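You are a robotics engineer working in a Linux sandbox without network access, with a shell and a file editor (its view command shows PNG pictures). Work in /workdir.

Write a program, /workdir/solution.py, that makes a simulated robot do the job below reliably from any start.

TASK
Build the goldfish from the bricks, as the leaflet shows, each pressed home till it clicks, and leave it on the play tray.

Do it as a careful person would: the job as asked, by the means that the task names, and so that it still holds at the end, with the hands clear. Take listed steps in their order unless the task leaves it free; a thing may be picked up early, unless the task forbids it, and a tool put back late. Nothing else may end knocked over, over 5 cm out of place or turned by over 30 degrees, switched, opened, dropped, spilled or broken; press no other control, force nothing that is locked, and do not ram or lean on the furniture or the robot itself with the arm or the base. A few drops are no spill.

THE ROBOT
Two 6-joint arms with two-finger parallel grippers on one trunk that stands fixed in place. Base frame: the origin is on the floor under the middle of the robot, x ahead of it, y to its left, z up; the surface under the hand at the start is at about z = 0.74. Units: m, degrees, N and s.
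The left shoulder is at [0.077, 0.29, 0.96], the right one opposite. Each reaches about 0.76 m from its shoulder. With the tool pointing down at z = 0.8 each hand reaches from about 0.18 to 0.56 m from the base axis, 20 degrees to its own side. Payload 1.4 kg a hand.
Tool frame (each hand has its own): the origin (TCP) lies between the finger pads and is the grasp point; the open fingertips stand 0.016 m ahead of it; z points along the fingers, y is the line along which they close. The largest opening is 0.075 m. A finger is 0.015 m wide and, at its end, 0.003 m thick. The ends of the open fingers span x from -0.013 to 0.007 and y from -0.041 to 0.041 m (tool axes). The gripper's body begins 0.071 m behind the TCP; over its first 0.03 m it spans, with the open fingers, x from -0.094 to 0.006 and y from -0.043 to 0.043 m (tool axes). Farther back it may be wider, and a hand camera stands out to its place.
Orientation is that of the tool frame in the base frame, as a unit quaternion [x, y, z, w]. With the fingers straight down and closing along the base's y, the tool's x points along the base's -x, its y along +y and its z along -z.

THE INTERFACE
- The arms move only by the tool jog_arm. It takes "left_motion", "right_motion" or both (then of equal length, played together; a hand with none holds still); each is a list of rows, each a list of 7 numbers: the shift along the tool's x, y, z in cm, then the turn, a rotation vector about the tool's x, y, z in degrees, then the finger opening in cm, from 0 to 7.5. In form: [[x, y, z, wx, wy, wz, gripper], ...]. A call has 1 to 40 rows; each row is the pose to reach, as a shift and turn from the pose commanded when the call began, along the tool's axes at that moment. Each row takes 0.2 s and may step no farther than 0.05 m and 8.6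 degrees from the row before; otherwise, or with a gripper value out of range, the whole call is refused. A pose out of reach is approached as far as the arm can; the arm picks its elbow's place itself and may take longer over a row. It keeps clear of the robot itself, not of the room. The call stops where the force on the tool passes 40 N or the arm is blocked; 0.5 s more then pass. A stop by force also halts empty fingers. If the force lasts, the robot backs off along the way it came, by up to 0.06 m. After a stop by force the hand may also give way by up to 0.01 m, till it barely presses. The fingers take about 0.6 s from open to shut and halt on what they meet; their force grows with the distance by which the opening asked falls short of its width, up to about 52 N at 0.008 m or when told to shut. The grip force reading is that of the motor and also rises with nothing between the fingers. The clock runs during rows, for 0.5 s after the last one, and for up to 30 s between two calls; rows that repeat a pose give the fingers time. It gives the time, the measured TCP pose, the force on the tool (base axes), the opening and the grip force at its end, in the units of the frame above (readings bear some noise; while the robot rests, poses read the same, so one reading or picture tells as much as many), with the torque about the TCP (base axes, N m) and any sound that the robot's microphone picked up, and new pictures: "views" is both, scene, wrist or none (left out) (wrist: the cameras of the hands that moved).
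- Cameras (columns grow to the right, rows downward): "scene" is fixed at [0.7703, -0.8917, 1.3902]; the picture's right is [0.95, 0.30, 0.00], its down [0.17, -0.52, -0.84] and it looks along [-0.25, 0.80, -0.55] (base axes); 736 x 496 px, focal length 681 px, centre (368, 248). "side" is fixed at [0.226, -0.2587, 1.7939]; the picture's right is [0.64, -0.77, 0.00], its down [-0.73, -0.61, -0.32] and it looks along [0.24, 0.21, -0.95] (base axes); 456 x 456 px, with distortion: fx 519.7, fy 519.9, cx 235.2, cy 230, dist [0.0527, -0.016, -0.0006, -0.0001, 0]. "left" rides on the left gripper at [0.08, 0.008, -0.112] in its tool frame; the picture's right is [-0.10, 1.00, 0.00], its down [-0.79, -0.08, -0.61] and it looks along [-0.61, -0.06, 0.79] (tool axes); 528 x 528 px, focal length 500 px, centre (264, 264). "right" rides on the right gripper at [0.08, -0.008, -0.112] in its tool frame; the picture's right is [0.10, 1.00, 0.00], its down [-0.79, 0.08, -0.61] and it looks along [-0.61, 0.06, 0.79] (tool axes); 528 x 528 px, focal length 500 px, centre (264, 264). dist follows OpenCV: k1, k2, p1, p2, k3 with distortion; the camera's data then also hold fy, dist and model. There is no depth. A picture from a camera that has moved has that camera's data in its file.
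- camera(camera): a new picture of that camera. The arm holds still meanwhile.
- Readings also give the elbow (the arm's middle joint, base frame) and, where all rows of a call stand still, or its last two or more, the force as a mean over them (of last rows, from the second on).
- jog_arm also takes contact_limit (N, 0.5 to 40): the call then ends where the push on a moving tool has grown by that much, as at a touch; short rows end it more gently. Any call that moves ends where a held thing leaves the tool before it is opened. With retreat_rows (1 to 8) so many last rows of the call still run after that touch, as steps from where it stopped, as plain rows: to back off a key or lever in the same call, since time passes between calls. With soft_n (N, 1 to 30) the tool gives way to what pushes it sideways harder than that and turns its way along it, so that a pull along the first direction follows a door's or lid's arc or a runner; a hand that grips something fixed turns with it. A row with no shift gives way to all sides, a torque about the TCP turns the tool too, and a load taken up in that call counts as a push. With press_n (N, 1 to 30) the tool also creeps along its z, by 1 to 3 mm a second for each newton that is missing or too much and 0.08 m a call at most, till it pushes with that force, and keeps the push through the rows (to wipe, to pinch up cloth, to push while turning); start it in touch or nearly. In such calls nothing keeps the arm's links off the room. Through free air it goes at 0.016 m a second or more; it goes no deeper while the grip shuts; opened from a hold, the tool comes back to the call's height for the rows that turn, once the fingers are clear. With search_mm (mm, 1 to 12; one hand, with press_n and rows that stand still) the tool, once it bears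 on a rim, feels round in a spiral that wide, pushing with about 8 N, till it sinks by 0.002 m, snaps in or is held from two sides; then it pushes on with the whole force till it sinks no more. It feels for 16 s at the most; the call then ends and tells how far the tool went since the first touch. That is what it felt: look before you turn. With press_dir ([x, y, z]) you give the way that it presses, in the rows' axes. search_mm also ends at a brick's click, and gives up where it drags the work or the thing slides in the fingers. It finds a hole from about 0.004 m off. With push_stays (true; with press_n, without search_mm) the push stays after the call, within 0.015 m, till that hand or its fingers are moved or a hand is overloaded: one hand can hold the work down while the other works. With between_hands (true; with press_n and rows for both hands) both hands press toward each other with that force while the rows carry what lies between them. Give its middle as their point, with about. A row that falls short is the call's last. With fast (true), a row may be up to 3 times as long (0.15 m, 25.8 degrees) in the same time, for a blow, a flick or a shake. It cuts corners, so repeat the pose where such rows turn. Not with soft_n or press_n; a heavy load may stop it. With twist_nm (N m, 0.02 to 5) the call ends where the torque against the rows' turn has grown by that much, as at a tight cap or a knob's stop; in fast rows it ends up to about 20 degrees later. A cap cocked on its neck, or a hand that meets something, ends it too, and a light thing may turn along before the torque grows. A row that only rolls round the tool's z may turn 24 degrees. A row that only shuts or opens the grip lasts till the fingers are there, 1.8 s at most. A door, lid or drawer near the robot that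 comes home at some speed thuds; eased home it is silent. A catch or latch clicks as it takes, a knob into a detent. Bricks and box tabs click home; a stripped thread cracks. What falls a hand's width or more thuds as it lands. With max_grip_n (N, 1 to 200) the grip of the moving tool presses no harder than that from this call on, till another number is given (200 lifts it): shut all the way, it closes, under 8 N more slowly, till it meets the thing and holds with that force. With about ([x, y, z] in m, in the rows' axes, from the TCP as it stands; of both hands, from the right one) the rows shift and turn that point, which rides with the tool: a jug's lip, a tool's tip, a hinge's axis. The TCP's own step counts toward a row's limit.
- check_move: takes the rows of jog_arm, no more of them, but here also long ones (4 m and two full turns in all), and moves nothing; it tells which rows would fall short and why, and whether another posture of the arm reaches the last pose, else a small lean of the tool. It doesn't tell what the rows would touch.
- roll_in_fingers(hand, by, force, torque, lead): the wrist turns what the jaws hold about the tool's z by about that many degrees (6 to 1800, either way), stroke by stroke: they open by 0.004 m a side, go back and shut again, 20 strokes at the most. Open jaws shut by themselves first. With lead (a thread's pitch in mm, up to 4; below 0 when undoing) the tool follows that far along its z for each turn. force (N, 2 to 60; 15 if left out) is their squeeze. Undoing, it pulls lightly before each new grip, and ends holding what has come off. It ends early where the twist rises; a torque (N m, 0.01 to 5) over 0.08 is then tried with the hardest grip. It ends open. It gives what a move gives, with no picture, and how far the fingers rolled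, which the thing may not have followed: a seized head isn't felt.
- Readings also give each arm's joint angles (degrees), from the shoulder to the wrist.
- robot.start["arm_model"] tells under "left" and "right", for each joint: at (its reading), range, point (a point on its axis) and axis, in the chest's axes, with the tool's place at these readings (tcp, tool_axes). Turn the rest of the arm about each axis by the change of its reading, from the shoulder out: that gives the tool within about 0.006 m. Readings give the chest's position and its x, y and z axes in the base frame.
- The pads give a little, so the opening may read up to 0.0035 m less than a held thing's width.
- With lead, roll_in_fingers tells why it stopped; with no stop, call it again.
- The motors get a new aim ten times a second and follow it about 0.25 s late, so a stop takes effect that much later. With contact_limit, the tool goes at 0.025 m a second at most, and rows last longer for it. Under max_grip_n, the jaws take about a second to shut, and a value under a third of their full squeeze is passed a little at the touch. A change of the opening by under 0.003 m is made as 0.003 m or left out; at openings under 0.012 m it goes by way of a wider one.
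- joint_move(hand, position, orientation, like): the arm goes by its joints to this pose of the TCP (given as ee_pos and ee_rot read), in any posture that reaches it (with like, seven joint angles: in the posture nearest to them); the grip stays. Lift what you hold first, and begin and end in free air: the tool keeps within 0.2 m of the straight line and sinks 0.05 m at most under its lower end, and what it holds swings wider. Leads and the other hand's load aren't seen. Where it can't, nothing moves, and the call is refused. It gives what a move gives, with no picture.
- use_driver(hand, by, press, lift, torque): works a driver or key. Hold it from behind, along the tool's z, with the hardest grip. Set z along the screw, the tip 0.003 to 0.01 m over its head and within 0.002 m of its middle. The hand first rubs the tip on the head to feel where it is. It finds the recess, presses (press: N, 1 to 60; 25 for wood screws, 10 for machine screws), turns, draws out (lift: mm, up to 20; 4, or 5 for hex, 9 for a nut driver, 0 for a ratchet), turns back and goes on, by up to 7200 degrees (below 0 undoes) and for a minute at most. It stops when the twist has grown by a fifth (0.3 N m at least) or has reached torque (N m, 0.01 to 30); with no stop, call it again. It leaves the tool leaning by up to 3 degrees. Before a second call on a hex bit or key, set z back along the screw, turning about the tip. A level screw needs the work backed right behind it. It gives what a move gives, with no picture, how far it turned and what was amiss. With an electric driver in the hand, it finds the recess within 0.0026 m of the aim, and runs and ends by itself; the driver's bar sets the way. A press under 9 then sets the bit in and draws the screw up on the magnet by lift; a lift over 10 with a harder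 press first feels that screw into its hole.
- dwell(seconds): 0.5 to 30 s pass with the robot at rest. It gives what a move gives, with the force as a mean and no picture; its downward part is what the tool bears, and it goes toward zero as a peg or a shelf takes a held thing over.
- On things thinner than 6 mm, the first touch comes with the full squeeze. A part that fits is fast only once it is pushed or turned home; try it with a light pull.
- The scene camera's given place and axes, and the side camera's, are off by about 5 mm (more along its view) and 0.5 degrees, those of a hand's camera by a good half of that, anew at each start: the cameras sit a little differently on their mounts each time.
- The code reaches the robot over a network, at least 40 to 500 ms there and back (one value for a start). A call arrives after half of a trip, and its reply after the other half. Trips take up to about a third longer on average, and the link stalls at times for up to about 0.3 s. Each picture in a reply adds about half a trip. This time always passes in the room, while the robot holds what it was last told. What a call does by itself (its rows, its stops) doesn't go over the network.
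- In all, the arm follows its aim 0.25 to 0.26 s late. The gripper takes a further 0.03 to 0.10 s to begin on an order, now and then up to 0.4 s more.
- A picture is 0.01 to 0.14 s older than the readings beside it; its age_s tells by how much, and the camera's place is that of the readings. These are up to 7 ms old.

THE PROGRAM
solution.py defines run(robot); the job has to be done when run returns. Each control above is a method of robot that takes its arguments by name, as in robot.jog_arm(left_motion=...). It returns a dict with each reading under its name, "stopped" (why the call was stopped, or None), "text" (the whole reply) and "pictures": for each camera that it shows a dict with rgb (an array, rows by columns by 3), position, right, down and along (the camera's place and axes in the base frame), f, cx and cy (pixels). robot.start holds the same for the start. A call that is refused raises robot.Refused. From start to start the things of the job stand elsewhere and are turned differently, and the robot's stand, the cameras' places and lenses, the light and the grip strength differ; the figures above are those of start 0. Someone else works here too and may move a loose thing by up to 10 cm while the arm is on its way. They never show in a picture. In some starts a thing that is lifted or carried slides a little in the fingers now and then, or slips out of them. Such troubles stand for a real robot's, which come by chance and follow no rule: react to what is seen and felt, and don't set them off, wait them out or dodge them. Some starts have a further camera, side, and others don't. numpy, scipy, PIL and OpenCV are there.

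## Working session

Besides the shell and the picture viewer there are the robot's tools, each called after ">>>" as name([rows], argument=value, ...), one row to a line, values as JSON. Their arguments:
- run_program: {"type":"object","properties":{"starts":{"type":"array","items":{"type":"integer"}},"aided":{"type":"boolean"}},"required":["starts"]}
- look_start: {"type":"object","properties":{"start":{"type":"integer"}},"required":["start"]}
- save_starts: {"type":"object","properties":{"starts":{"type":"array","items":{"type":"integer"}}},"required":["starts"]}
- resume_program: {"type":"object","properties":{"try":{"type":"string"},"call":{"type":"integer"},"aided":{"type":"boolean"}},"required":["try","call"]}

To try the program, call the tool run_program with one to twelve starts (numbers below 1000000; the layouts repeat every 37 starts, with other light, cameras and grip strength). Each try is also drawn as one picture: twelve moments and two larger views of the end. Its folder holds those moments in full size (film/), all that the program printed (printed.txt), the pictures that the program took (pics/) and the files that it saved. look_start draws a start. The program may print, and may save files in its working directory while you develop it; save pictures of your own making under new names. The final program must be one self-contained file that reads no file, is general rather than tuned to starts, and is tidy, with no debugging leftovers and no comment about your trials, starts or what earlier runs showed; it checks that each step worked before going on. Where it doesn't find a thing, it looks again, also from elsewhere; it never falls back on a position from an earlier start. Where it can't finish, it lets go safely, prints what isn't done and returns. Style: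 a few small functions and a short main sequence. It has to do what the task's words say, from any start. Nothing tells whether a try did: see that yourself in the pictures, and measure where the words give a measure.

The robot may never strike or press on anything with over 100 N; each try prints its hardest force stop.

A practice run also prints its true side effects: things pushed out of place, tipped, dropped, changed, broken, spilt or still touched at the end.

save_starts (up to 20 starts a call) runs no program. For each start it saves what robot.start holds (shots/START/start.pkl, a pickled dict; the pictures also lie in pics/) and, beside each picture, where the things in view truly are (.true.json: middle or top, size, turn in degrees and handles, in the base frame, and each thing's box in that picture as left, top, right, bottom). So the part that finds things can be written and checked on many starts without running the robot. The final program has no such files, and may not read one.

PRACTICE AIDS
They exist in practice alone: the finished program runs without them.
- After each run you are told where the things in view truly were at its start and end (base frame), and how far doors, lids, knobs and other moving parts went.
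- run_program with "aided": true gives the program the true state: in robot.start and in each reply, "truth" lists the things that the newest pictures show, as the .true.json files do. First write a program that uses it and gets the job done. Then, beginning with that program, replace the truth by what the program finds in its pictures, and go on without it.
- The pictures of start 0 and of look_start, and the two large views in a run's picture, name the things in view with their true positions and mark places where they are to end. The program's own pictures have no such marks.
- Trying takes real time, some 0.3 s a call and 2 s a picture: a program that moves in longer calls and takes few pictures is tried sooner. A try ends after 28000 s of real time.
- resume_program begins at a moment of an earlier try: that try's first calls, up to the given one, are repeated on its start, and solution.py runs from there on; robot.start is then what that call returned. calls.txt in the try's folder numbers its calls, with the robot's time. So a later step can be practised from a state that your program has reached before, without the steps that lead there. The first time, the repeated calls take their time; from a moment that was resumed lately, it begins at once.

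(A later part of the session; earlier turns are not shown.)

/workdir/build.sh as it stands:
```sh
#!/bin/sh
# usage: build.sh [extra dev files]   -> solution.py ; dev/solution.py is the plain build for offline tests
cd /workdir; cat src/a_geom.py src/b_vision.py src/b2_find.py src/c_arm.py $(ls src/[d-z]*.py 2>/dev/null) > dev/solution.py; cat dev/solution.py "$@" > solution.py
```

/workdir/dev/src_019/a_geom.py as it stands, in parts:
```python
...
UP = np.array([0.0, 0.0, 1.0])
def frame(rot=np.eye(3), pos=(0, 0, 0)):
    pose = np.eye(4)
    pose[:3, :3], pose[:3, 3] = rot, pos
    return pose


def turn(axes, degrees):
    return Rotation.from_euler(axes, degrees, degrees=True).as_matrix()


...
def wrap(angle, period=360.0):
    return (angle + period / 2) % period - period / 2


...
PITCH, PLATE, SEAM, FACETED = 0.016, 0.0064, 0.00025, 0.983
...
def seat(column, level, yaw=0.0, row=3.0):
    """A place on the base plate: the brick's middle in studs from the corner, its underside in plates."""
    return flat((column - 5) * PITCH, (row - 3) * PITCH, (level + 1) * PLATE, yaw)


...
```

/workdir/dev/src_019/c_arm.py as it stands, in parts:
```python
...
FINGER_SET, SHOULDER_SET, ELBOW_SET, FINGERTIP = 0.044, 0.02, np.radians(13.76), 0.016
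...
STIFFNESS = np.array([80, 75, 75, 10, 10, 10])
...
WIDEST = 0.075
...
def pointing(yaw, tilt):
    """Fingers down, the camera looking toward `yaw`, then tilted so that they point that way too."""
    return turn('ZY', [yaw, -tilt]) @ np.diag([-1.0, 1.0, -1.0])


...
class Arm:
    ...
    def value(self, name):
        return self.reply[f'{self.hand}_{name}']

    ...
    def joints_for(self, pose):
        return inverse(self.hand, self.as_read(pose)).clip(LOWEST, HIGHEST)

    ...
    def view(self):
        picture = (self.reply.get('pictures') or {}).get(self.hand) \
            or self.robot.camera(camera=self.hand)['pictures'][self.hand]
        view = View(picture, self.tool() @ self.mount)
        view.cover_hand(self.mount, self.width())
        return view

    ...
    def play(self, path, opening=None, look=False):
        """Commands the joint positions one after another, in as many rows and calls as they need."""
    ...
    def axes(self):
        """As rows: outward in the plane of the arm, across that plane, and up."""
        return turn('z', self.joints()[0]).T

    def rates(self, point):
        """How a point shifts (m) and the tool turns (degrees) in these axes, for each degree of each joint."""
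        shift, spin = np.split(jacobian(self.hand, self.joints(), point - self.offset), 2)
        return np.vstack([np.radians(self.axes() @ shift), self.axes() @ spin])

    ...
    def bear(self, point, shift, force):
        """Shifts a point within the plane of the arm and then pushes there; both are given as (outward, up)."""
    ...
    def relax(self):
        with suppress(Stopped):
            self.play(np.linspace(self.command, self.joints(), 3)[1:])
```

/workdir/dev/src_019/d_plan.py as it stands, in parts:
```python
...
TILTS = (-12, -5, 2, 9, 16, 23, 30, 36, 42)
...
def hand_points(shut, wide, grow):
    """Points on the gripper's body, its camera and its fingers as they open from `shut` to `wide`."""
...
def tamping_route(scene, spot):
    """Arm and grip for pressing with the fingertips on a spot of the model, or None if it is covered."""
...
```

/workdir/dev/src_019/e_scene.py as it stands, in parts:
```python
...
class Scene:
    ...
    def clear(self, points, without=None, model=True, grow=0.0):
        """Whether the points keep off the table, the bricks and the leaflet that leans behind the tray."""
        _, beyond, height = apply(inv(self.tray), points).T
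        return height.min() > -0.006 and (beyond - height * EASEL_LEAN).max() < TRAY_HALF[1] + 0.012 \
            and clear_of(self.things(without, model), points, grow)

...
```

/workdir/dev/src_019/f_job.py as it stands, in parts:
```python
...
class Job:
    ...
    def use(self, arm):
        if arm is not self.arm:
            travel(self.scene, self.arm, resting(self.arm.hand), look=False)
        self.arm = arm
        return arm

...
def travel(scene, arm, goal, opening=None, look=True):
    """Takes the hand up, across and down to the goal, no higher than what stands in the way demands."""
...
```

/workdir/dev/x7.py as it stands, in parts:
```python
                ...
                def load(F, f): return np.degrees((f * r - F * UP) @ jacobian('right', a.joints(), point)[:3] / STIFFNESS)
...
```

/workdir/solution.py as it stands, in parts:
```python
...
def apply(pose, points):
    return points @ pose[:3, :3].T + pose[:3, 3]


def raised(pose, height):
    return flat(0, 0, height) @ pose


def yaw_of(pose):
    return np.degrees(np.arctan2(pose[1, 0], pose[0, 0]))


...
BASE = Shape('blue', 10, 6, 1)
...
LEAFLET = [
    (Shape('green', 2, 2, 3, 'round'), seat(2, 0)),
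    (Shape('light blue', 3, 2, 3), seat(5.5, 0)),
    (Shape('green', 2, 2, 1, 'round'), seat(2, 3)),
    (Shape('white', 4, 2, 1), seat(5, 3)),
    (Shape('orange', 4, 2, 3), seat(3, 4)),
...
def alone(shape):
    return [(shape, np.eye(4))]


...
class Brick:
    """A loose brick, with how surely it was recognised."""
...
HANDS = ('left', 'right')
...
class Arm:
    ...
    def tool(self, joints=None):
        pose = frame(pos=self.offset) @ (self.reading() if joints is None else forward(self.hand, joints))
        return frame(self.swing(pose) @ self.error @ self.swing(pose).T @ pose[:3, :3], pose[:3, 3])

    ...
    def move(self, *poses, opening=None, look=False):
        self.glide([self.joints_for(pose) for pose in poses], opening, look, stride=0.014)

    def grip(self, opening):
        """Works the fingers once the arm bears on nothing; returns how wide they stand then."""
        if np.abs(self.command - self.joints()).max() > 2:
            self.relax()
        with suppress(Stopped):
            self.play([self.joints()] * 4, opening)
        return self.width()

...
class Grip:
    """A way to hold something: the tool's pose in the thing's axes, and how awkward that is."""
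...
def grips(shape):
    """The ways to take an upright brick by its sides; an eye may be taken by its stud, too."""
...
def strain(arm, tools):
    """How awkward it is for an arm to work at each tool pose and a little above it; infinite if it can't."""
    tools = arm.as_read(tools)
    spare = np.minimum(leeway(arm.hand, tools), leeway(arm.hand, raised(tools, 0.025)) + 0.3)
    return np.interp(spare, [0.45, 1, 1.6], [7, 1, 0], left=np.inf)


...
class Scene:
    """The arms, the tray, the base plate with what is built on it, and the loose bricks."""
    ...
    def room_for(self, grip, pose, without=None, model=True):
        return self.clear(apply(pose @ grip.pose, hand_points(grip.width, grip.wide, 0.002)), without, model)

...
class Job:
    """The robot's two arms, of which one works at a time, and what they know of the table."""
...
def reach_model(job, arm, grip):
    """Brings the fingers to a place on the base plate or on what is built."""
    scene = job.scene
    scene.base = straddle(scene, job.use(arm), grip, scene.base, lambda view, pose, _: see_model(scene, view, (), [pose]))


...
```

```bash
cd /workdir && cp solution.py dev/solution_019_full.py && cat > dev/resume.py <<'E'
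def restore(robot, run, call):
    log, notes = pickle.load(open(f'/workdir/runs/{run}/log.pkl', 'rb'))
    st = [n for n in notes if n[0] <= call and n[2]][-1][2]
    robot.start = {**robot.start, 'pictures': {c: robot.camera(camera=c)['pictures'][c] for c in ('left', 'right', 'scene')}}
    job = Job(robot)
    for a in job.arms:
        B = st['arms'][a.hand]; a.error, a.offset, a.mount, a.lags, a.clicks, a.opening, a.adrift = B['error'], B['offset'], B['mount'], B['lags'], B['clicks'], B['opening'], True
        a.load = B['load'] and Brick(LEAFLET[B['load'][0]][0], *B['load'][1:])
    sc = job.scene = Scene(job.arms, st['tray'], st['base']); sc.merit = st['merit']
    sc.loose = [Brick(LEAFLET[k][0], p, s) for k, p, s in st['loose']]; sc.built = alone(BASE) + [(LEAFLET[k][0], p) for k, p in st['built']]
    job.arm, job.ready = job.arms[HANDS.index(st['hand'])], True
    return job
def tell(robot, ref=None):
    T = {t['name']: t for t in robot.camera(camera='scene')['truth']}
    if ref: print('   ', [(n, (1000 * (np.array(t['centre']) - ref[n]['centre'])).round().astype(int).tolist(), t['tilt']) for n, t in T.items() if 'centre' in t and n in ref and norm(np.array(t['centre']) - ref[n]['centre']) > .0015])
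    return T
E
cat > dev/x1.py <<'E'
def _run(robot):
    job = restore(robot, '019_start527', 654); sc = job.scene
    T = tell(robot)
    for n, t in T.items(): print(n, t.get('centre'), t.get('yaw'), t.get('tilt'), t.get('foot_top_z'))
    for k in (16, 15, 11):
        shape, place = LEAFLET[k]; opts = []
        for g in grips(shape):
            if g.yaw % 180 == 0 and norm(g.tip[:2]) < .001:
                G = Grip(g.yaw + yaw_of(place), g.tilt, apply(place, g.tip - (0.006, 0, 0)), g.width, 0)
                opts += [(strain(a, sc.base @ G.pose) + G.cost, a, G) for a in job.arms if sc.room_for(G, sc.base)]
        c, arm, G = min(opts, key=lambda o: o[0]); print('lift', shape.name, c)
        reach_model(job, arm, G); n = arm.clicks; print(arm.grip(0)); t = arm.tool()
        arm.move(raised(t, 0.02), look=True); tell(robot, T)
        arm.move(raised(t, -0.002), look=True); arm.grip(0.045); arm.move(raised(t, 0.04), look=True); print('back', arm.clicks - n); T = tell(robot, T)
E
./build.sh dev/tap.py dev/trace.py dev/resume.py dev/x1.py
```

```text
(no output)
```

>>> resume_program(try="019_start527", call=654, aided=true)

```text
start 527: the program ran to its end; ended at 1618 s after 4 calls; force stops 0; side effects: none; picture: runs/020_start527/film.png
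truly, at the start (base frame, m): play tray top [0.534, 0.034, 0.744], turned -97.0 degrees; blue base plate middle [0.467, 0.041, 0.749], turned 84.0 degrees; light blue two-by-three brick middle [0.622, 0.045, 0.756], turned -97.0 degrees; green round brick middle [0.42, -0.092, 0.756], turned -95.0 degrees; white two-by-four building plate middle [0.528, 0.299, 0.749], turned -94.0 degrees; green round plate middle [0.481, -0.102, 0.749], turned 85.0 degrees; orange two-by-four brick middle [0.588, 0.293, 0.756], turned 85.0 degrees; orange two-by-three brick middle [0.534, -0.177, 0.756], turned 86.0 degrees; yellow two-by-four building plate middle [0.47, -0.181, 0.749], turned 84.0 degrees; orange two-by-three building plate middle [0.631, 0.122, 0.749], turned -98.0 degrees; orange two-by-four building plate middle [0.65, 0.283, 0.749], turned -96.0 degrees; orange two-by-two brick middle [0.413, -0.158, 0.756], turned -99.0 degrees; orange two-by-two sloped brick middle [0.539, -0.111, 0.756], turned -98.0 degrees; red two-by-two sloped brick middle [0.521, 0.222, 0.756], turned 81.0 degrees; white one-by-two brick middle [0.461, 0.327, 0.756], turned -100.0 degrees; black round brick middle [0.453, 0.27, 0.756], turned 85.0 degrees
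truly, at the end (base frame, m): play tray top [0.534, 0.035, 0.744], turned -97.0 degrees; blue base plate middle [0.467, 0.034, 0.749], turned 82.0 degrees; light blue two-by-three brick middle [0.468, 0.041, 0.762], turned 82.0 degrees; green round brick middle [0.46, -0.014, 0.762], turned 172.0 degrees; white two-by-four building plate middle [0.467, 0.034, 0.775], turned -98.0 degrees; green round plate middle [0.46, -0.014, 0.775], turned -8.0 degrees; orange two-by-four brick middle [0.463, 0.002, 0.788], turned 82.0 degrees; orange two-by-three brick middle [0.471, 0.057, 0.788], turned 82.0 degrees; yellow two-by-four building plate middle [0.467, 0.034, 0.801], turned 172.0 degrees; orange two-by-three building plate middle [0.473, 0.073, 0.8], turned 82.0 degrees; orange two-by-four building plate middle [0.46, -0.014, 0.801], turned -98.0 degrees; orange two-by-two brick middle [0.467, 0.034, 0.813], turned -98.0 degrees; orange two-by-two sloped brick middle [0.463, 0.002, 0.813], turned -98.0 degrees; red two-by-two sloped brick middle [0.458, -0.03, 0.813], turned 82.0 degrees; white one-by-two brick middle [0.471, 0.057, 0.813], turned 172.0 degrees; black round brick middle [0.481, 0.072, 0.813], turned 166.0 degrees
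play tray None -97.0 None None
blue base plate [0.467, 0.034, 0.749] 82.0 0 [0.744, 0.755]
light blue two-by-three brick [0.468, 0.041, 0.762] 82.0 0 [0.75, 0.774]
green round brick [0.46, -0.014, 0.762] 172.0 0 [0.75, 0.774]
white two-by-four building plate [0.467, 0.034, 0.775] -98.0 0 [0.77, 0.78]
green round plate [0.46, -0.014, 0.775] -8.0 0 [0.77, 0.78]
orange two-by-four brick [0.463, 0.002, 0.788] 82.0 0 [0.776, 0.8]
orange two-by-three brick [0.471, 0.057, 0.788] 82.0 0 [0.776, 0.799]
yellow two-by-four building plate [0.467, 0.034, 0.801] 172.0 0 [0.795, 0.806]
orange two-by-three building plate [0.473, 0.073, 0.8] 82.0 0 [0.795, 0.806]
orange two-by-four building plate [0.46, -0.014, 0.801] -98.0 0 [0.795, 0.806]
orange two-by-two brick [0.467, 0.034, 0.813] -98.0 0 [0.802, 0.825]
orange two-by-two sloped brick [0.463, 0.002, 0.813] -98.0 0 [0.802, 0.825]
red two-by-two sloped brick [0.458, -0.03, 0.813] 82.0 0 [0.802, 0.825]
white one-by-two brick [0.471, 0.057, 0.813] 172.0 0 [0.802, 0.825]
black round brick [0.481, 0.072, 0.813] 166.0 0 [0.801, 0.825]
Traceback (most recent call last):
  File "solution.py", line 1959, in run
    try: _run(robot)
         ~~~~^^^^^^^
  File "solution.py", line 1988, in _run
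    c, arm, G = min(opts, key=lambda o: o[0]); print('lift', shape.name, c)
                ~~~^^^^^^^^^^^^^^^^^^^^^^^^^^
ValueError: min() iterable argument is empty
real time 7 in calls 5 calls 5 pictures 4 clock None
BUILT 17
```

```bash
cd /workdir && sed -i 's/g.width, 0)$/g.width + .004, 0)/' dev/x1.py && ./build.sh dev/tap.py dev/trace.py dev/resume.py dev/x1.py
```

```text
(no output)
```

>>> resume_program(try="019_start527", call=654, aided=true)

```text
start 527: the program ran to its end; ended at 1657 s after 25 calls; force stops 0; side effects: none; picture: runs/021_start527/film.png
truly, at the start (base frame, m): play tray top [0.534, 0.034, 0.744], turned -97.0 degrees; blue base plate middle [0.467, 0.041, 0.749], turned 84.0 degrees; light blue two-by-three brick middle [0.622, 0.045, 0.756], turned -97.0 degrees; green round brick middle [0.42, -0.092, 0.756], turned -95.0 degrees; white two-by-four building plate middle [0.528, 0.299, 0.749], turned -94.0 degrees; green round plate middle [0.481, -0.102, 0.749], turned 85.0 degrees; orange two-by-four brick middle [0.588, 0.293, 0.756], turned 85.0 degrees; orange two-by-three brick middle [0.534, -0.177, 0.756], turned 86.0 degrees; yellow two-by-four building plate middle [0.47, -0.181, 0.749], turned 84.0 degrees; orange two-by-three building plate middle [0.631, 0.122, 0.749], turned -98.0 degrees; orange two-by-four building plate middle [0.65, 0.283, 0.749], turned -96.0 degrees; orange two-by-two brick middle [0.413, -0.158, 0.756], turned -99.0 degrees; orange two-by-two sloped brick middle [0.539, -0.111, 0.756], turned -98.0 degrees; red two-by-two sloped brick middle [0.521, 0.222, 0.756], turned 81.0 degrees; white one-by-two brick middle [0.461, 0.327, 0.756], turned -100.0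 degrees; black round brick middle [0.453, 0.27, 0.756], turned 85.0 degrees
truly, at the end (base frame, m): play tray top [0.534, 0.035, 0.744], turned -97.0 degrees; blue base plate middle [0.461, 0.038, 0.749], turned 82.0 degrees; light blue two-by-three brick middle [0.462, 0.046, 0.762], turned 82.0 degrees; green round brick middle [0.454, -0.01, 0.762], turned 172.0 degrees; orange two-by-four brick middle [0.456, 0.006, 0.788], turned 82.0 degrees; orange two-by-three brick middle [0.464, 0.062, 0.788], turned 82.0 degrees; yellow two-by-four building plate middle [0.461, 0.038, 0.801], turned 172.0 degrees; orange two-by-three building plate middle [0.466, 0.078, 0.8], turned 82.0 degrees; orange two-by-four building plate middle [0.454, -0.01, 0.801], turned -98.0 degrees; orange two-by-two brick middle [0.461, 0.038, 0.813], turned -98.0 degrees; orange two-by-two sloped brick middle [0.456, 0.006, 0.813], turned -98.0 degrees; red two-by-two sloped brick middle [0.452, -0.025, 0.813], turned 82.0 degrees; white one-by-two brick middle [0.464, 0.062, 0.813], turned 172.0 degrees; orange two-by-two sloped brick middle [0.465, 0.07, 0.833], turned 82.0 degrees; red two-by-three sloped brick middle [0.46, 0.03, 0.833], turned -98.0 degrees; play tray middle [0.534, 0.035, 0.746], turned -97.0 degrees
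 plate', [-2, 2, 13], 0), ('orange two-by-two brick', [-2, 1, 15], 1), ('orange two-by-two sloped brick', [-3, 1, 14], 1), ('red two-by-two sloped brick', [-3, 2, 14], 0), ('white one-by-two brick', [-3, 2, 15], 0)]
back 0
    [('blue base plate', [-3, 1, 0], 0), ('light blue two-by-three brick', [-3, 2, 0], 0), ('green round brick', [-2, 2, 0], 0), ('orange two-by-four brick', [-3, 2, 0], 0), ('orange two-by-three brick', [-3, 2, 0], 0), ('yellow two-by-four building plate', [-3, 1, 0], 0), ('orange two-by-three building plate', [-3, 2, 0], 0), ('orange two-by-four building plate', [-3, 2, 0], 0), ('orange two-by-two brick', [-3, 2, 0], 0), ('orange two-by-two sloped brick', [-3, 2, 0], 1), ('red two-by-two sloped brick', [-3, 2, 0], 0), ('white one-by-two brick', [-3, 2, 0], 1)]
lift red 2x3 sloped brick 0.0225
0.0308
    [('blue base plate', [-1, 1, 20], 0), ('light blue two-by-three brick', [0, 1, 20], 0), ('green round brick', [-1, 1, 20], 0), ('orange two-by-four brick', [-1, 0, 19], 0), ('orange two-by-three brick', [-1, 1, 19], 0), ('yellow two-by-four building plate', [-1, 1, 19], 0), ('orange two-by-three building plate', [-1, 1, 20], 0), ('orange two-by-four building plate', [0, 1, 19], 0), ('orange two-by-two brick', [-1, 0, 20], 0), ('orange two-by-two sloped brick', [-1, 0, 20], 1), ('red two-by-two sloped brick', [-1, 1, 20], 0), ('white one-by-two brick', [-1, 1, 20], 0), ('black round brick', [-1, 1, 20], 0)]
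back 0
Traceback (most recent call last):
  File "solution.py", line 1959, in run
    try: _run(robot)
         ~~~~^^^^^^^
  File "solution.py", line 1991, in _run
    arm.move(raised(t, -0.002), look=True); arm.grip(0.045); arm.move(raised(t, 0.04), look=True); print('back', arm.clicks - n); T = tell(robot, T)
                                                                                                                                      ~~~~^^^^^^^^^^
  File "solution.py", line 1976, in tell
    if ref: print('   ', [(n, (1000 * (np.array(t['centre']) - ref[n]['centre'])).round().astype(int).tolist(), t['tilt']) for n, t in T.items() if 'centre' in t and n in ref and norm(np.array(t['centre']) - ref[n]['centre']) > .0015])
                                                                                                                                                                                                                ~~~~~~^^^^^^^^^^
KeyError: 'centre'
real time 59 in calls 55 calls 26 pictures 20 clock None
BUILT 17
```

```bash
cd /workdir && sed -i "s/T = {t\['name'\]: t for t in robot.camera(camera='scene')\['truth'\]}/T = {t['name']: t for t in robot.camera(camera='scene')['truth'] if 'tray' not in t['name']}/" dev/resume.py && cat > dev/x2.py <<'E'
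def hear(arm): return ' '.join(l[7:] for l in arm.reply['text'].splitlines() if l.startswith('heard'))
def push(arm, pose, point, F):
    goal = arm.joints_for(pose) + np.degrees(np.degrees((arm.axes() @ F) @ arm.rates(point)[:3]) / STIFFNESS)
    with suppress(Stopped): arm.play([*np.linspace(arm.command, goal, 5)[1:], goal])
def _run(robot):
    job = restore(robot, '019_start527', 654); sc = job.scene
    for k in (15, 16):
        shape, place = LEAFLET[k]; opts = []
        for g in grips(shape):
            if g.yaw % 180 == 0 and norm(g.tip[:2]) < .001:
                G = Grip(g.yaw + yaw_of(place), g.tilt, apply(place, g.tip - (0.006, 0, 0)), g.width + .004, 0)
                opts += [(strain(a, sc.base @ G.pose) + G.cost, a, G) for a in job.arms if sc.room_for(G, sc.base)]
        c, arm, G = min(opts, key=lambda o: o[0]); print('rock', shape.name, c)
        reach_model(job, arm, G); arm.grip(0); print('shut', hear(arm)); t = arm.tool(); p = apply(t, FINGERTIP * UP)
        for F in [(0, 0, -10), (0, 0, -20), (0, 0, -30), (0, 4, -30), (0, -4, -30), (4, 0, -30), (-4, 0, -30), (0, 0, -30), (0, 0, -10), (0, 3, -10), (0, -3, -10), (0, 0, -5), (0, 0, 0)]:
            push(arm, t, p, sc.base[:3, :3] @ F); print(F, (np.array(arm.value('ft_force')) @ sc.base[:3, :3]).round(), hear(arm))
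        arm.grip(0.045); print('open', hear(arm)); arm.move(raised(t, 0.04), look=True)
        print([(n, t['tilt']) for n, t in tell(robot).items() if t['tilt']])
    for col, row, lev, top in ((5, 1.5, 8, 14), (5, 4.5, 8, 14), (5.5, 2.5, 14, 30), (5.5, 3.5, 14, 30), (6.5, 2.5, 14, 30), (6.5, 3.5, 14, 30), (8.5, 3, 8, 10)):
        spot = seat(col, lev, row=row)[:3, 3] + 0.005 * UP; route = tamping_route(sc, spot); out = []
        if route:
            arm, grip = route; reach_model(job, arm, grip)
            o, _, up = arm.axes() @ (sc.base @ grip.pose - arm.tool())[:3, 3]
            arm.bear(apply(arm.tool(), FINGERTIP * UP), (o, up - 0.002), (0, -3)); t = arm.tool(); out.append((3, hear(arm)))
            for f in (7, 10, 14, 22, 30):
                if f <= top: push(arm, t, apply(t, FINGERTIP * UP), -f * UP); out.append((f, hear(arm)))
            arm.relax(); out.append((0, hear(arm))); arm.move(raised(arm.tool(), 0.035))
        print('tamp', col, row, out)
E
./build.sh dev/tap.py dev/trace.py dev/resume.py dev/x2.py
```

```text
(no output)
```

>>> resume_program(try="019_start527", call=654, aided=true)

```text
start 527: the program ran to its end; ended at 1799 s after 94 calls; force stops 0; side effects: none; picture: runs/022_start527/film.png
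truly, at the start (base frame, m): play tray top [0.534, 0.034, 0.744], turned -97.0 degrees; blue base plate middle [0.467, 0.041, 0.749], turned 84.0 degrees; light blue two-by-three brick middle [0.622, 0.045, 0.756], turned -97.0 degrees; green round brick middle [0.42, -0.092, 0.756], turned -95.0 degrees; white two-by-four building plate middle [0.528, 0.299, 0.749], turned -94.0 degrees; green round plate middle [0.481, -0.102, 0.749], turned 85.0 degrees; orange two-by-four brick middle [0.588, 0.293, 0.756], turned 85.0 degrees; orange two-by-three brick middle [0.534, -0.177, 0.756], turned 86.0 degrees; yellow two-by-four building plate middle [0.47, -0.181, 0.749], turned 84.0 degrees; orange two-by-three building plate middle [0.631, 0.122, 0.749], turned -98.0 degrees; orange two-by-four building plate middle [0.65, 0.283, 0.749], turned -96.0 degrees; orange two-by-two brick middle [0.413, -0.158, 0.756], turned -99.0 degrees; orange two-by-two sloped brick middle [0.539, -0.111, 0.756], turned -98.0 degrees; red two-by-two sloped brick middle [0.521, 0.222, 0.756], turned 81.0 degrees; white one-by-two brick middle [0.461, 0.327, 0.756], turned -100.0 degrees; black round brick middle [0.453, 0.27, 0.756], turned 85.0 degrees
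truly, at the end (base frame, m): play tray top [0.534, 0.035, 0.744], turned -97.0 degrees; blue base plate middle [0.467, 0.034, 0.749], turned 82.0 degrees; light blue two-by-three brick middle [0.468, 0.042, 0.762], turned 82.0 degrees; green round brick middle [0.46, -0.013, 0.762], turned 172.0 degrees; orange two-by-four brick middle [0.462, 0.003, 0.788], turned 82.0 degrees; orange two-by-three brick middle [0.47, 0.058, 0.788], turned 82.0 degrees; yellow two-by-four building plate middle [0.467, 0.034, 0.801], turned 172.0 degrees; orange two-by-three building plate middle [0.473, 0.074, 0.8], turned 82.0 degrees; orange two-by-four building plate middle [0.46, -0.013, 0.801], turned -98.0 degrees; orange two-by-two brick middle [0.467, 0.034, 0.813], turned -98.0 degrees; orange two-by-two sloped brick middle [0.462, 0.003, 0.813], turned -98.0 degrees; red two-by-two sloped brick middle [0.458, -0.029, 0.813], turned 82.0 degrees; white one-by-two brick middle [0.47, 0.058, 0.813], turned 172.0 degrees; orange two-by-two sloped brick middle [0.471, 0.066, 0.833], turned 81.0 degrees; red two-by-three sloped brick middle [0.465, 0.026, 0.833], turned -98.0 degrees; play tray middle [0.534, 0.035, 0.746], turned -97.0 degrees
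rock red 2x3 sloped brick 0.0225
shut 
(0, 0, -10) [1. 2. 9.] 
(0, 0, -20) [-2. -3. 20.] 
(0, 0, -30) [-3. -1. 28.] click
(0, 4, -30) [-1. -3. 29.] 
(0, -4, -30) [ 1.  5. 29.] 
(4, 0, -30) [-4. -0. 28.] 
(-4, 0, -30) [ 4.  3. 28.] 
(0, 0, -30) [-2. -2. 28.] 
(0, 0, -10) [-2. -4. 12.] 
(0, 3, -10) [-2. -2. 10.] 
(0, -3, -10) [ 2.  4. 10.] 
(0, 0, -5) [3. 6. 3.] 
(0, 0, 0) [-2. -2.  2.] 
open 
[('orange two-by-two sloped brick', 1)]
rock orange 2x2 sloped brick 0.0225
shut 
(0, 0, -10) [0. 1. 9.] 
(0, 0, -20) [ 1.  1. 18.] 
(0, 0, -30) [-1. -2. 28.] click
(0, 4, -30) [-2. -2. 26.] 
(0, -4, -30) [ 1.  5. 29.] 
(4, 0, -30) [-4. -0. 27.] 
(-4, 0, -30) [ 3.  2. 28.] 
(0, 0, -30) [-2. -1. 27.] 
(0, 0, -10) [-1. -3. 12.] 
(0, 3, -10) [-2. -5. 11.] 
(0, -3, -10) [1. 5. 7.] 
(0, 0, -5) [-1. -3.  6.] 
(0, 0, 0) [-1.  0.  3.] 
open 
[('white one-by-two brick', 1), ('black round brick', 1)]
tamp 5 1.5 []
tamp 5 4.5 []
tamp 5.5 2.5 [(3, ''), (7, ''), (10, ''), (14, ''), (22, ''), (30, ''), (0, '')]
tamp 5.5 3.5 [(3, ''), (7, ''), (10, ''), (14, ''), (22, ''), (30, ''), (0, '')]
tamp 6.5 2.5 [(3, ''), (7, ''), (10, ''), (14, ''), (22, ''), (30, ''), (0, '')]
tamp 6.5 3.5 [(3, ''), (7, ''), (10, ''), (14, ''), (22, ''), (30, ''), (0, '')]
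tamp 8.5 3 [(3, ''), (7, ''), (10, ''), (0, '')]
real time 358 in calls 349 calls 95 pictures 31 clock 1798.7
BUILT 17
```

```bash
cd /workdir && cat > dev/x3.py <<'E'
def _run(robot):
    job = restore(robot, '019_start527', 654); sc = job.scene
    for col in (1.5, 4.5, 7):
        opts = []
        for a in job.arms:
            for yaw in range(0, 360, 10):
                for tilt in (30, 35, 40, 45, 50):
                    t = sc.base @ frame(pointing(yaw, tilt), seat(col, 11)[:3, 3] - 0.045 * turn('z', yaw)[:, 0])
                    if sc.clear(apply(t, hand_points(.07, .075, .004))): opts.append((strain(a, t) + abs(wrap(yaw - 90, 180)) / 5 - tilt / 10, a, t))
        c, arm, t = min(opts, key=lambda o: o[0]); travel(sc, job.use(arm), t, WIDEST); arm.view()
E
./build.sh dev/tap.py dev/trace.py dev/resume.py dev/x3.py
```

```text
(no output)
```

>>> resume_program(try="019_start527", call=654)

```text
start 527: the program ran to its end; ended at 1631 s after 7 calls; force stops 0; side effects: none; picture: runs/023_start527/film.png
truly, at the start (base frame, m): play tray top [0.534, 0.034, 0.744], turned -97.0 degrees; blue base plate middle [0.467, 0.041, 0.749], turned 84.0 degrees; light blue two-by-three brick middle [0.622, 0.045, 0.756], turned -97.0 degrees; green round brick middle [0.42, -0.092, 0.756], turned -95.0 degrees; white two-by-four building plate middle [0.528, 0.299, 0.749], turned -94.0 degrees; green round plate middle [0.481, -0.102, 0.749], turned 85.0 degrees; orange two-by-four brick middle [0.588, 0.293, 0.756], turned 85.0 degrees; orange two-by-three brick middle [0.534, -0.177, 0.756], turned 86.0 degrees; yellow two-by-four building plate middle [0.47, -0.181, 0.749], turned 84.0 degrees; orange two-by-three building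 plate middle [0.631, 0.122, 0.749], turned -98.0 degrees; orange two-by-four building plate middle [0.65, 0.283, 0.749], turned -96.0 degrees; orange two-by-two brick middle [0.413, -0.158, 0.756], turned -99.0 degrees; orange two-by-two sloped brick middle [0.539, -0.111, 0.756], turned -98.0 degrees; red two-by-two sloped brick middle [0.521, 0.222, 0.756], turned 81.0 degrees; white one-by-two brick middle [0.461, 0.327, 0.756], turned -100.0 degrees; black round brick middle [0.453, 0.27, 0.756], turned 85.0 degrees
truly, at the end (base frame, m): play tray top [0.534, 0.035, 0.744], turned -97.0 degrees; blue base plate middle [0.467, 0.034, 0.749], turned 82.0 degrees; light blue two-by-three brick middle [0.468, 0.041, 0.762], turned 82.0 degrees; green round brick middle [0.46, -0.014, 0.762], turned 172.0 degrees; white two-by-four building plate middle [0.467, 0.034, 0.775], turned -98.0 degrees; green round plate middle [0.46, -0.014, 0.775], turned -8.0 degrees; orange two-by-four brick middle [0.463, 0.002, 0.788], turned 82.0 degrees; orange two-by-three brick middle [0.471, 0.057, 0.788], turned 82.0 degrees; yellow two-by-four building plate middle [0.467, 0.034, 0.801], turned 172.0 degrees; orange two-by-three building plate middle [0.473, 0.073, 0.8], turned 82.0 degrees; orange two-by-four building plate middle [0.46, -0.014, 0.801], turned -98.0 degrees; orange two-by-two brick middle [0.467, 0.034, 0.813], turned -98.0 degrees; orange two-by-two sloped brick middle [0.463, 0.002, 0.813], turned -98.0 degrees; red two-by-two sloped brick middle [0.458, -0.03, 0.813], turned 82.0 degrees; white one-by-two brick middle [0.471, 0.057, 0.813], turned 172.0 degrees; black round brick middle [0.465, 0.075, 0.813], turned -96.0 degrees
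real time 14 in calls 12 calls 8 pictures 6 clock 1630.4
BUILT 17
```

```bash
cd /workdir && ls runs/023*/pics/*.png; python - <<'E'
import cv2,glob,numpy as np
f=sorted(glob.glob('/workdir/runs/023*/pics/*.png'))[-3:]
t=[cv2.resize(np.uint8(255*(cv2.imread(x)[0:330][::-1,::-1]/255)**.7),None,fx=1.9,fy=1.9,interpolation=cv2.INTER_CUBIC) for x in f]
cv2.imwrite('/workdir/dev/v.png',np.vstack(t[::2]))
E
```

```text
runs/023_start527/pics/716_left.png
runs/023_start527/pics/717_right.png
runs/023_start527/pics/718_scene.png
runs/023_start527/pics/720_left.png
runs/023_start527/pics/721_left.png
runs/023_start527/pics/722_left.png
```

View /workdir/dev/v.png

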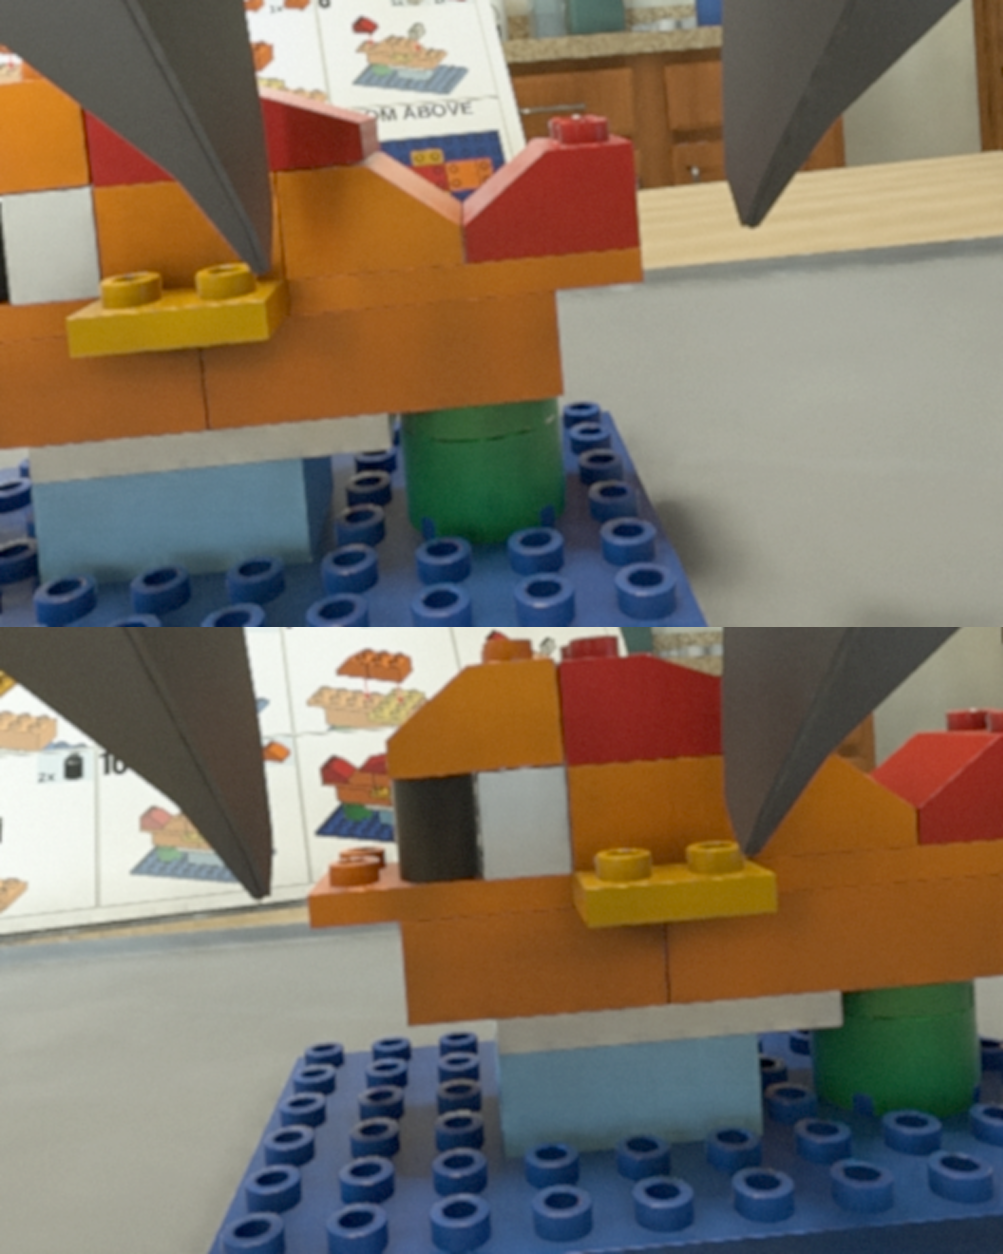

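```bash
cd /workdir && head -4 dev/x2.py >> dev/resume.py && cat >> dev/resume.py <<'E'
def clasp(job, col, z):
    sc = job.scene; opts = []
    for yaw in (0, 180):
        for tilt in TILTS[1:6]:
            G = Grip(yaw, tilt, ((col - 5) * PITCH, 0, z), .0355, 0)
            opts += [(strain(a, sc.base @ G.pose) + G.cost + 2 * (a is not job.arm), a, G) for a in job.arms if sc.room_for(G, sc.base)]
    c, arm, G = min(opts, key=lambda o: o[0])
    reach_model(job, arm, G); arm.grip(0); return arm
E
cat > dev/x4.py <<'E'
def _run(robot):
    job = restore(robot, '019_start527', 654); sc = job.scene
    for col, lev in ((3.3, 8), (1.5, 7), (2.5, 5), (6.9, 8), (7.5, 8), (5, 10), (6.9, 5), (4.5, 11), (6.5, 11), (7.1, 11), (0.8, 8)):
        try: arm = clasp(job, col, (lev + 1) * PLATE + 0.006)
        except ValueError: print(col, lev, 'no room'); continue
        out = [('shut', hear(arm))]; t = arm.tool(); p = apply(t, FINGERTIP * UP)
        for f in (8, 16, 24, 31, 36, 16, 0):
            if f <= (36 if 1 < col < 7.2 else 16): push(arm, t, p, -f * UP); out.append((round(arm.value('ft_force')[2]), hear(arm)))
        arm.grip(0.045); out.append(('open', hear(arm))); arm.move(raised(t, 0.04))
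        print(col, lev, ' '.join(f'{a}{":" * bool(b)}{b}' for a, b in out), [(t['name'], t['centre'][2]) for t in robot.camera(camera='scene')['truth'] if t.get('tilt')])
E
./build.sh dev/tap.py dev/trace.py dev/resume.py dev/x4.py
```

```text
(no output)
```

>>> resume_program(try="019_start527", call=654, aided=true)

```text
start 527: the program ran to its end; ended at 1883 s after 148 calls; force stops 0; side effects: none; picture: runs/024_start527/film.png
truly, at the start (base frame, m): play tray top [0.534, 0.034, 0.744], turned -97.0 degrees; blue base plate middle [0.467, 0.041, 0.749], turned 84.0 degrees; light blue two-by-three brick middle [0.622, 0.045, 0.756], turned -97.0 degrees; green round brick middle [0.42, -0.092, 0.756], turned -95.0 degrees; white two-by-four building plate middle [0.528, 0.299, 0.749], turned -94.0 degrees; green round plate middle [0.481, -0.102, 0.749], turned 85.0 degrees; orange two-by-four brick middle [0.588, 0.293, 0.756], turned 85.0 degrees; orange two-by-three brick middle [0.534, -0.177, 0.756], turned 86.0 degrees; yellow two-by-four building plate middle [0.47, -0.181, 0.749], turned 84.0 degrees; orange two-by-three building plate middle [0.631, 0.122, 0.749], turned -98.0 degrees; orange two-by-four building plate middle [0.65, 0.283, 0.749], turned -96.0 degrees; orange two-by-two brick middle [0.413, -0.158, 0.756], turned -99.0 degrees; orange two-by-two sloped brick middle [0.539, -0.111, 0.756], turned -98.0 degrees; red two-by-two sloped brick middle [0.521, 0.222, 0.756], turned 81.0 degrees; white one-by-two brick middle [0.461, 0.327, 0.756], turned -100.0 degrees; black round brick middle [0.453, 0.27, 0.756], turned 85.0 degrees
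truly, at the end (base frame, m): play tray top [0.534, 0.035, 0.744], turned -97.0 degrees; blue base plate middle [0.463, 0.035, 0.749], turned 81.0 degrees; light blue two-by-three brick middle [0.465, 0.043, 0.762], turned 81.0 degrees; green round brick middle [0.456, -0.012, 0.762], turned 171.0 degrees; orange two-by-three brick middle [0.467, 0.059, 0.788], turned 81.0 degrees; yellow two-by-four building plate middle [0.463, 0.035, 0.801], turned 171.0 degrees; orange two-by-three building plate middle [0.47, 0.075, 0.8], turned 81.0 degrees; orange two-by-four building plate middle [0.456, -0.012, 0.8], turned -99.0 degrees; orange two-by-two brick middle [0.463, 0.035, 0.813], turned -99.0 degrees; orange two-by-two sloped brick middle [0.458, 0.004, 0.813], turned -99.0 degrees; red two-by-two sloped brick middle [0.453, -0.028, 0.813], turned 81.0 degrees; white one-by-two brick middle [0.467, 0.059, 0.813], turned 171.0 degrees; orange two-by-two sloped brick middle [0.468, 0.067, 0.832], turned 81.0 degrees; red two-by-three sloped brick middle [0.462, 0.027, 0.833], turned -99.0 degrees; play tray middle [0.534, 0.035, 0.746], turned -97.0 degrees; goldfish leaflet middle [0.871, 0.112, 0.873], turned -85.0 degrees
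3.3 8 shut 9 15 23 29 33 16 2 open [('orange two-by-two sloped brick', 0.833), ('red two-by-three sloped brick', 0.833)]
1.5 7 shut 7 17 23 28 32 15 0 open [('orange two-by-two sloped brick', 0.833), ('red two-by-three sloped brick', 0.833)]
2.5 5 shut 8 15 24 28 33 17 1 open [('orange two-by-two sloped brick', 0.833), ('red two-by-three sloped brick', 0.833)]
6.9 8 shut 7 16 23:pop 27 32 15 0 open [('orange two-by-three building plate', 0.801), ('white one-by-two brick', 0.813), ('black round brick', 0.813), ('black round brick', 0.813), ('orange two-by-two sloped brick', 0.833)]
7.5 8 shut 8 16 15 -1 open [('white one-by-two brick', 0.813), ('black round brick', 0.813), ('orange two-by-two sloped brick', 0.833)]
5 10 shut 6 14 25 29:click 32 16 0 open [('orange two-by-two sloped brick', 0.833)]
6.9 5 shut 6 15 22 28 33 15 2 open [('orange two-by-two sloped brick', 0.833)]
4.5 11 shut 5 14 24 29 32 15 0 open [('orange two-by-two sloped brick', 0.833)]
6.5 11 shut 8 15 23:click 28 32 18 -1 open []
7.1 11 shut 9 15 23 29 32 17 3 open []
0.8 8 shut 7 17 17 0 open []
real time 581 in calls 567 calls 149 pictures 43 clock None
BUILT 17
```

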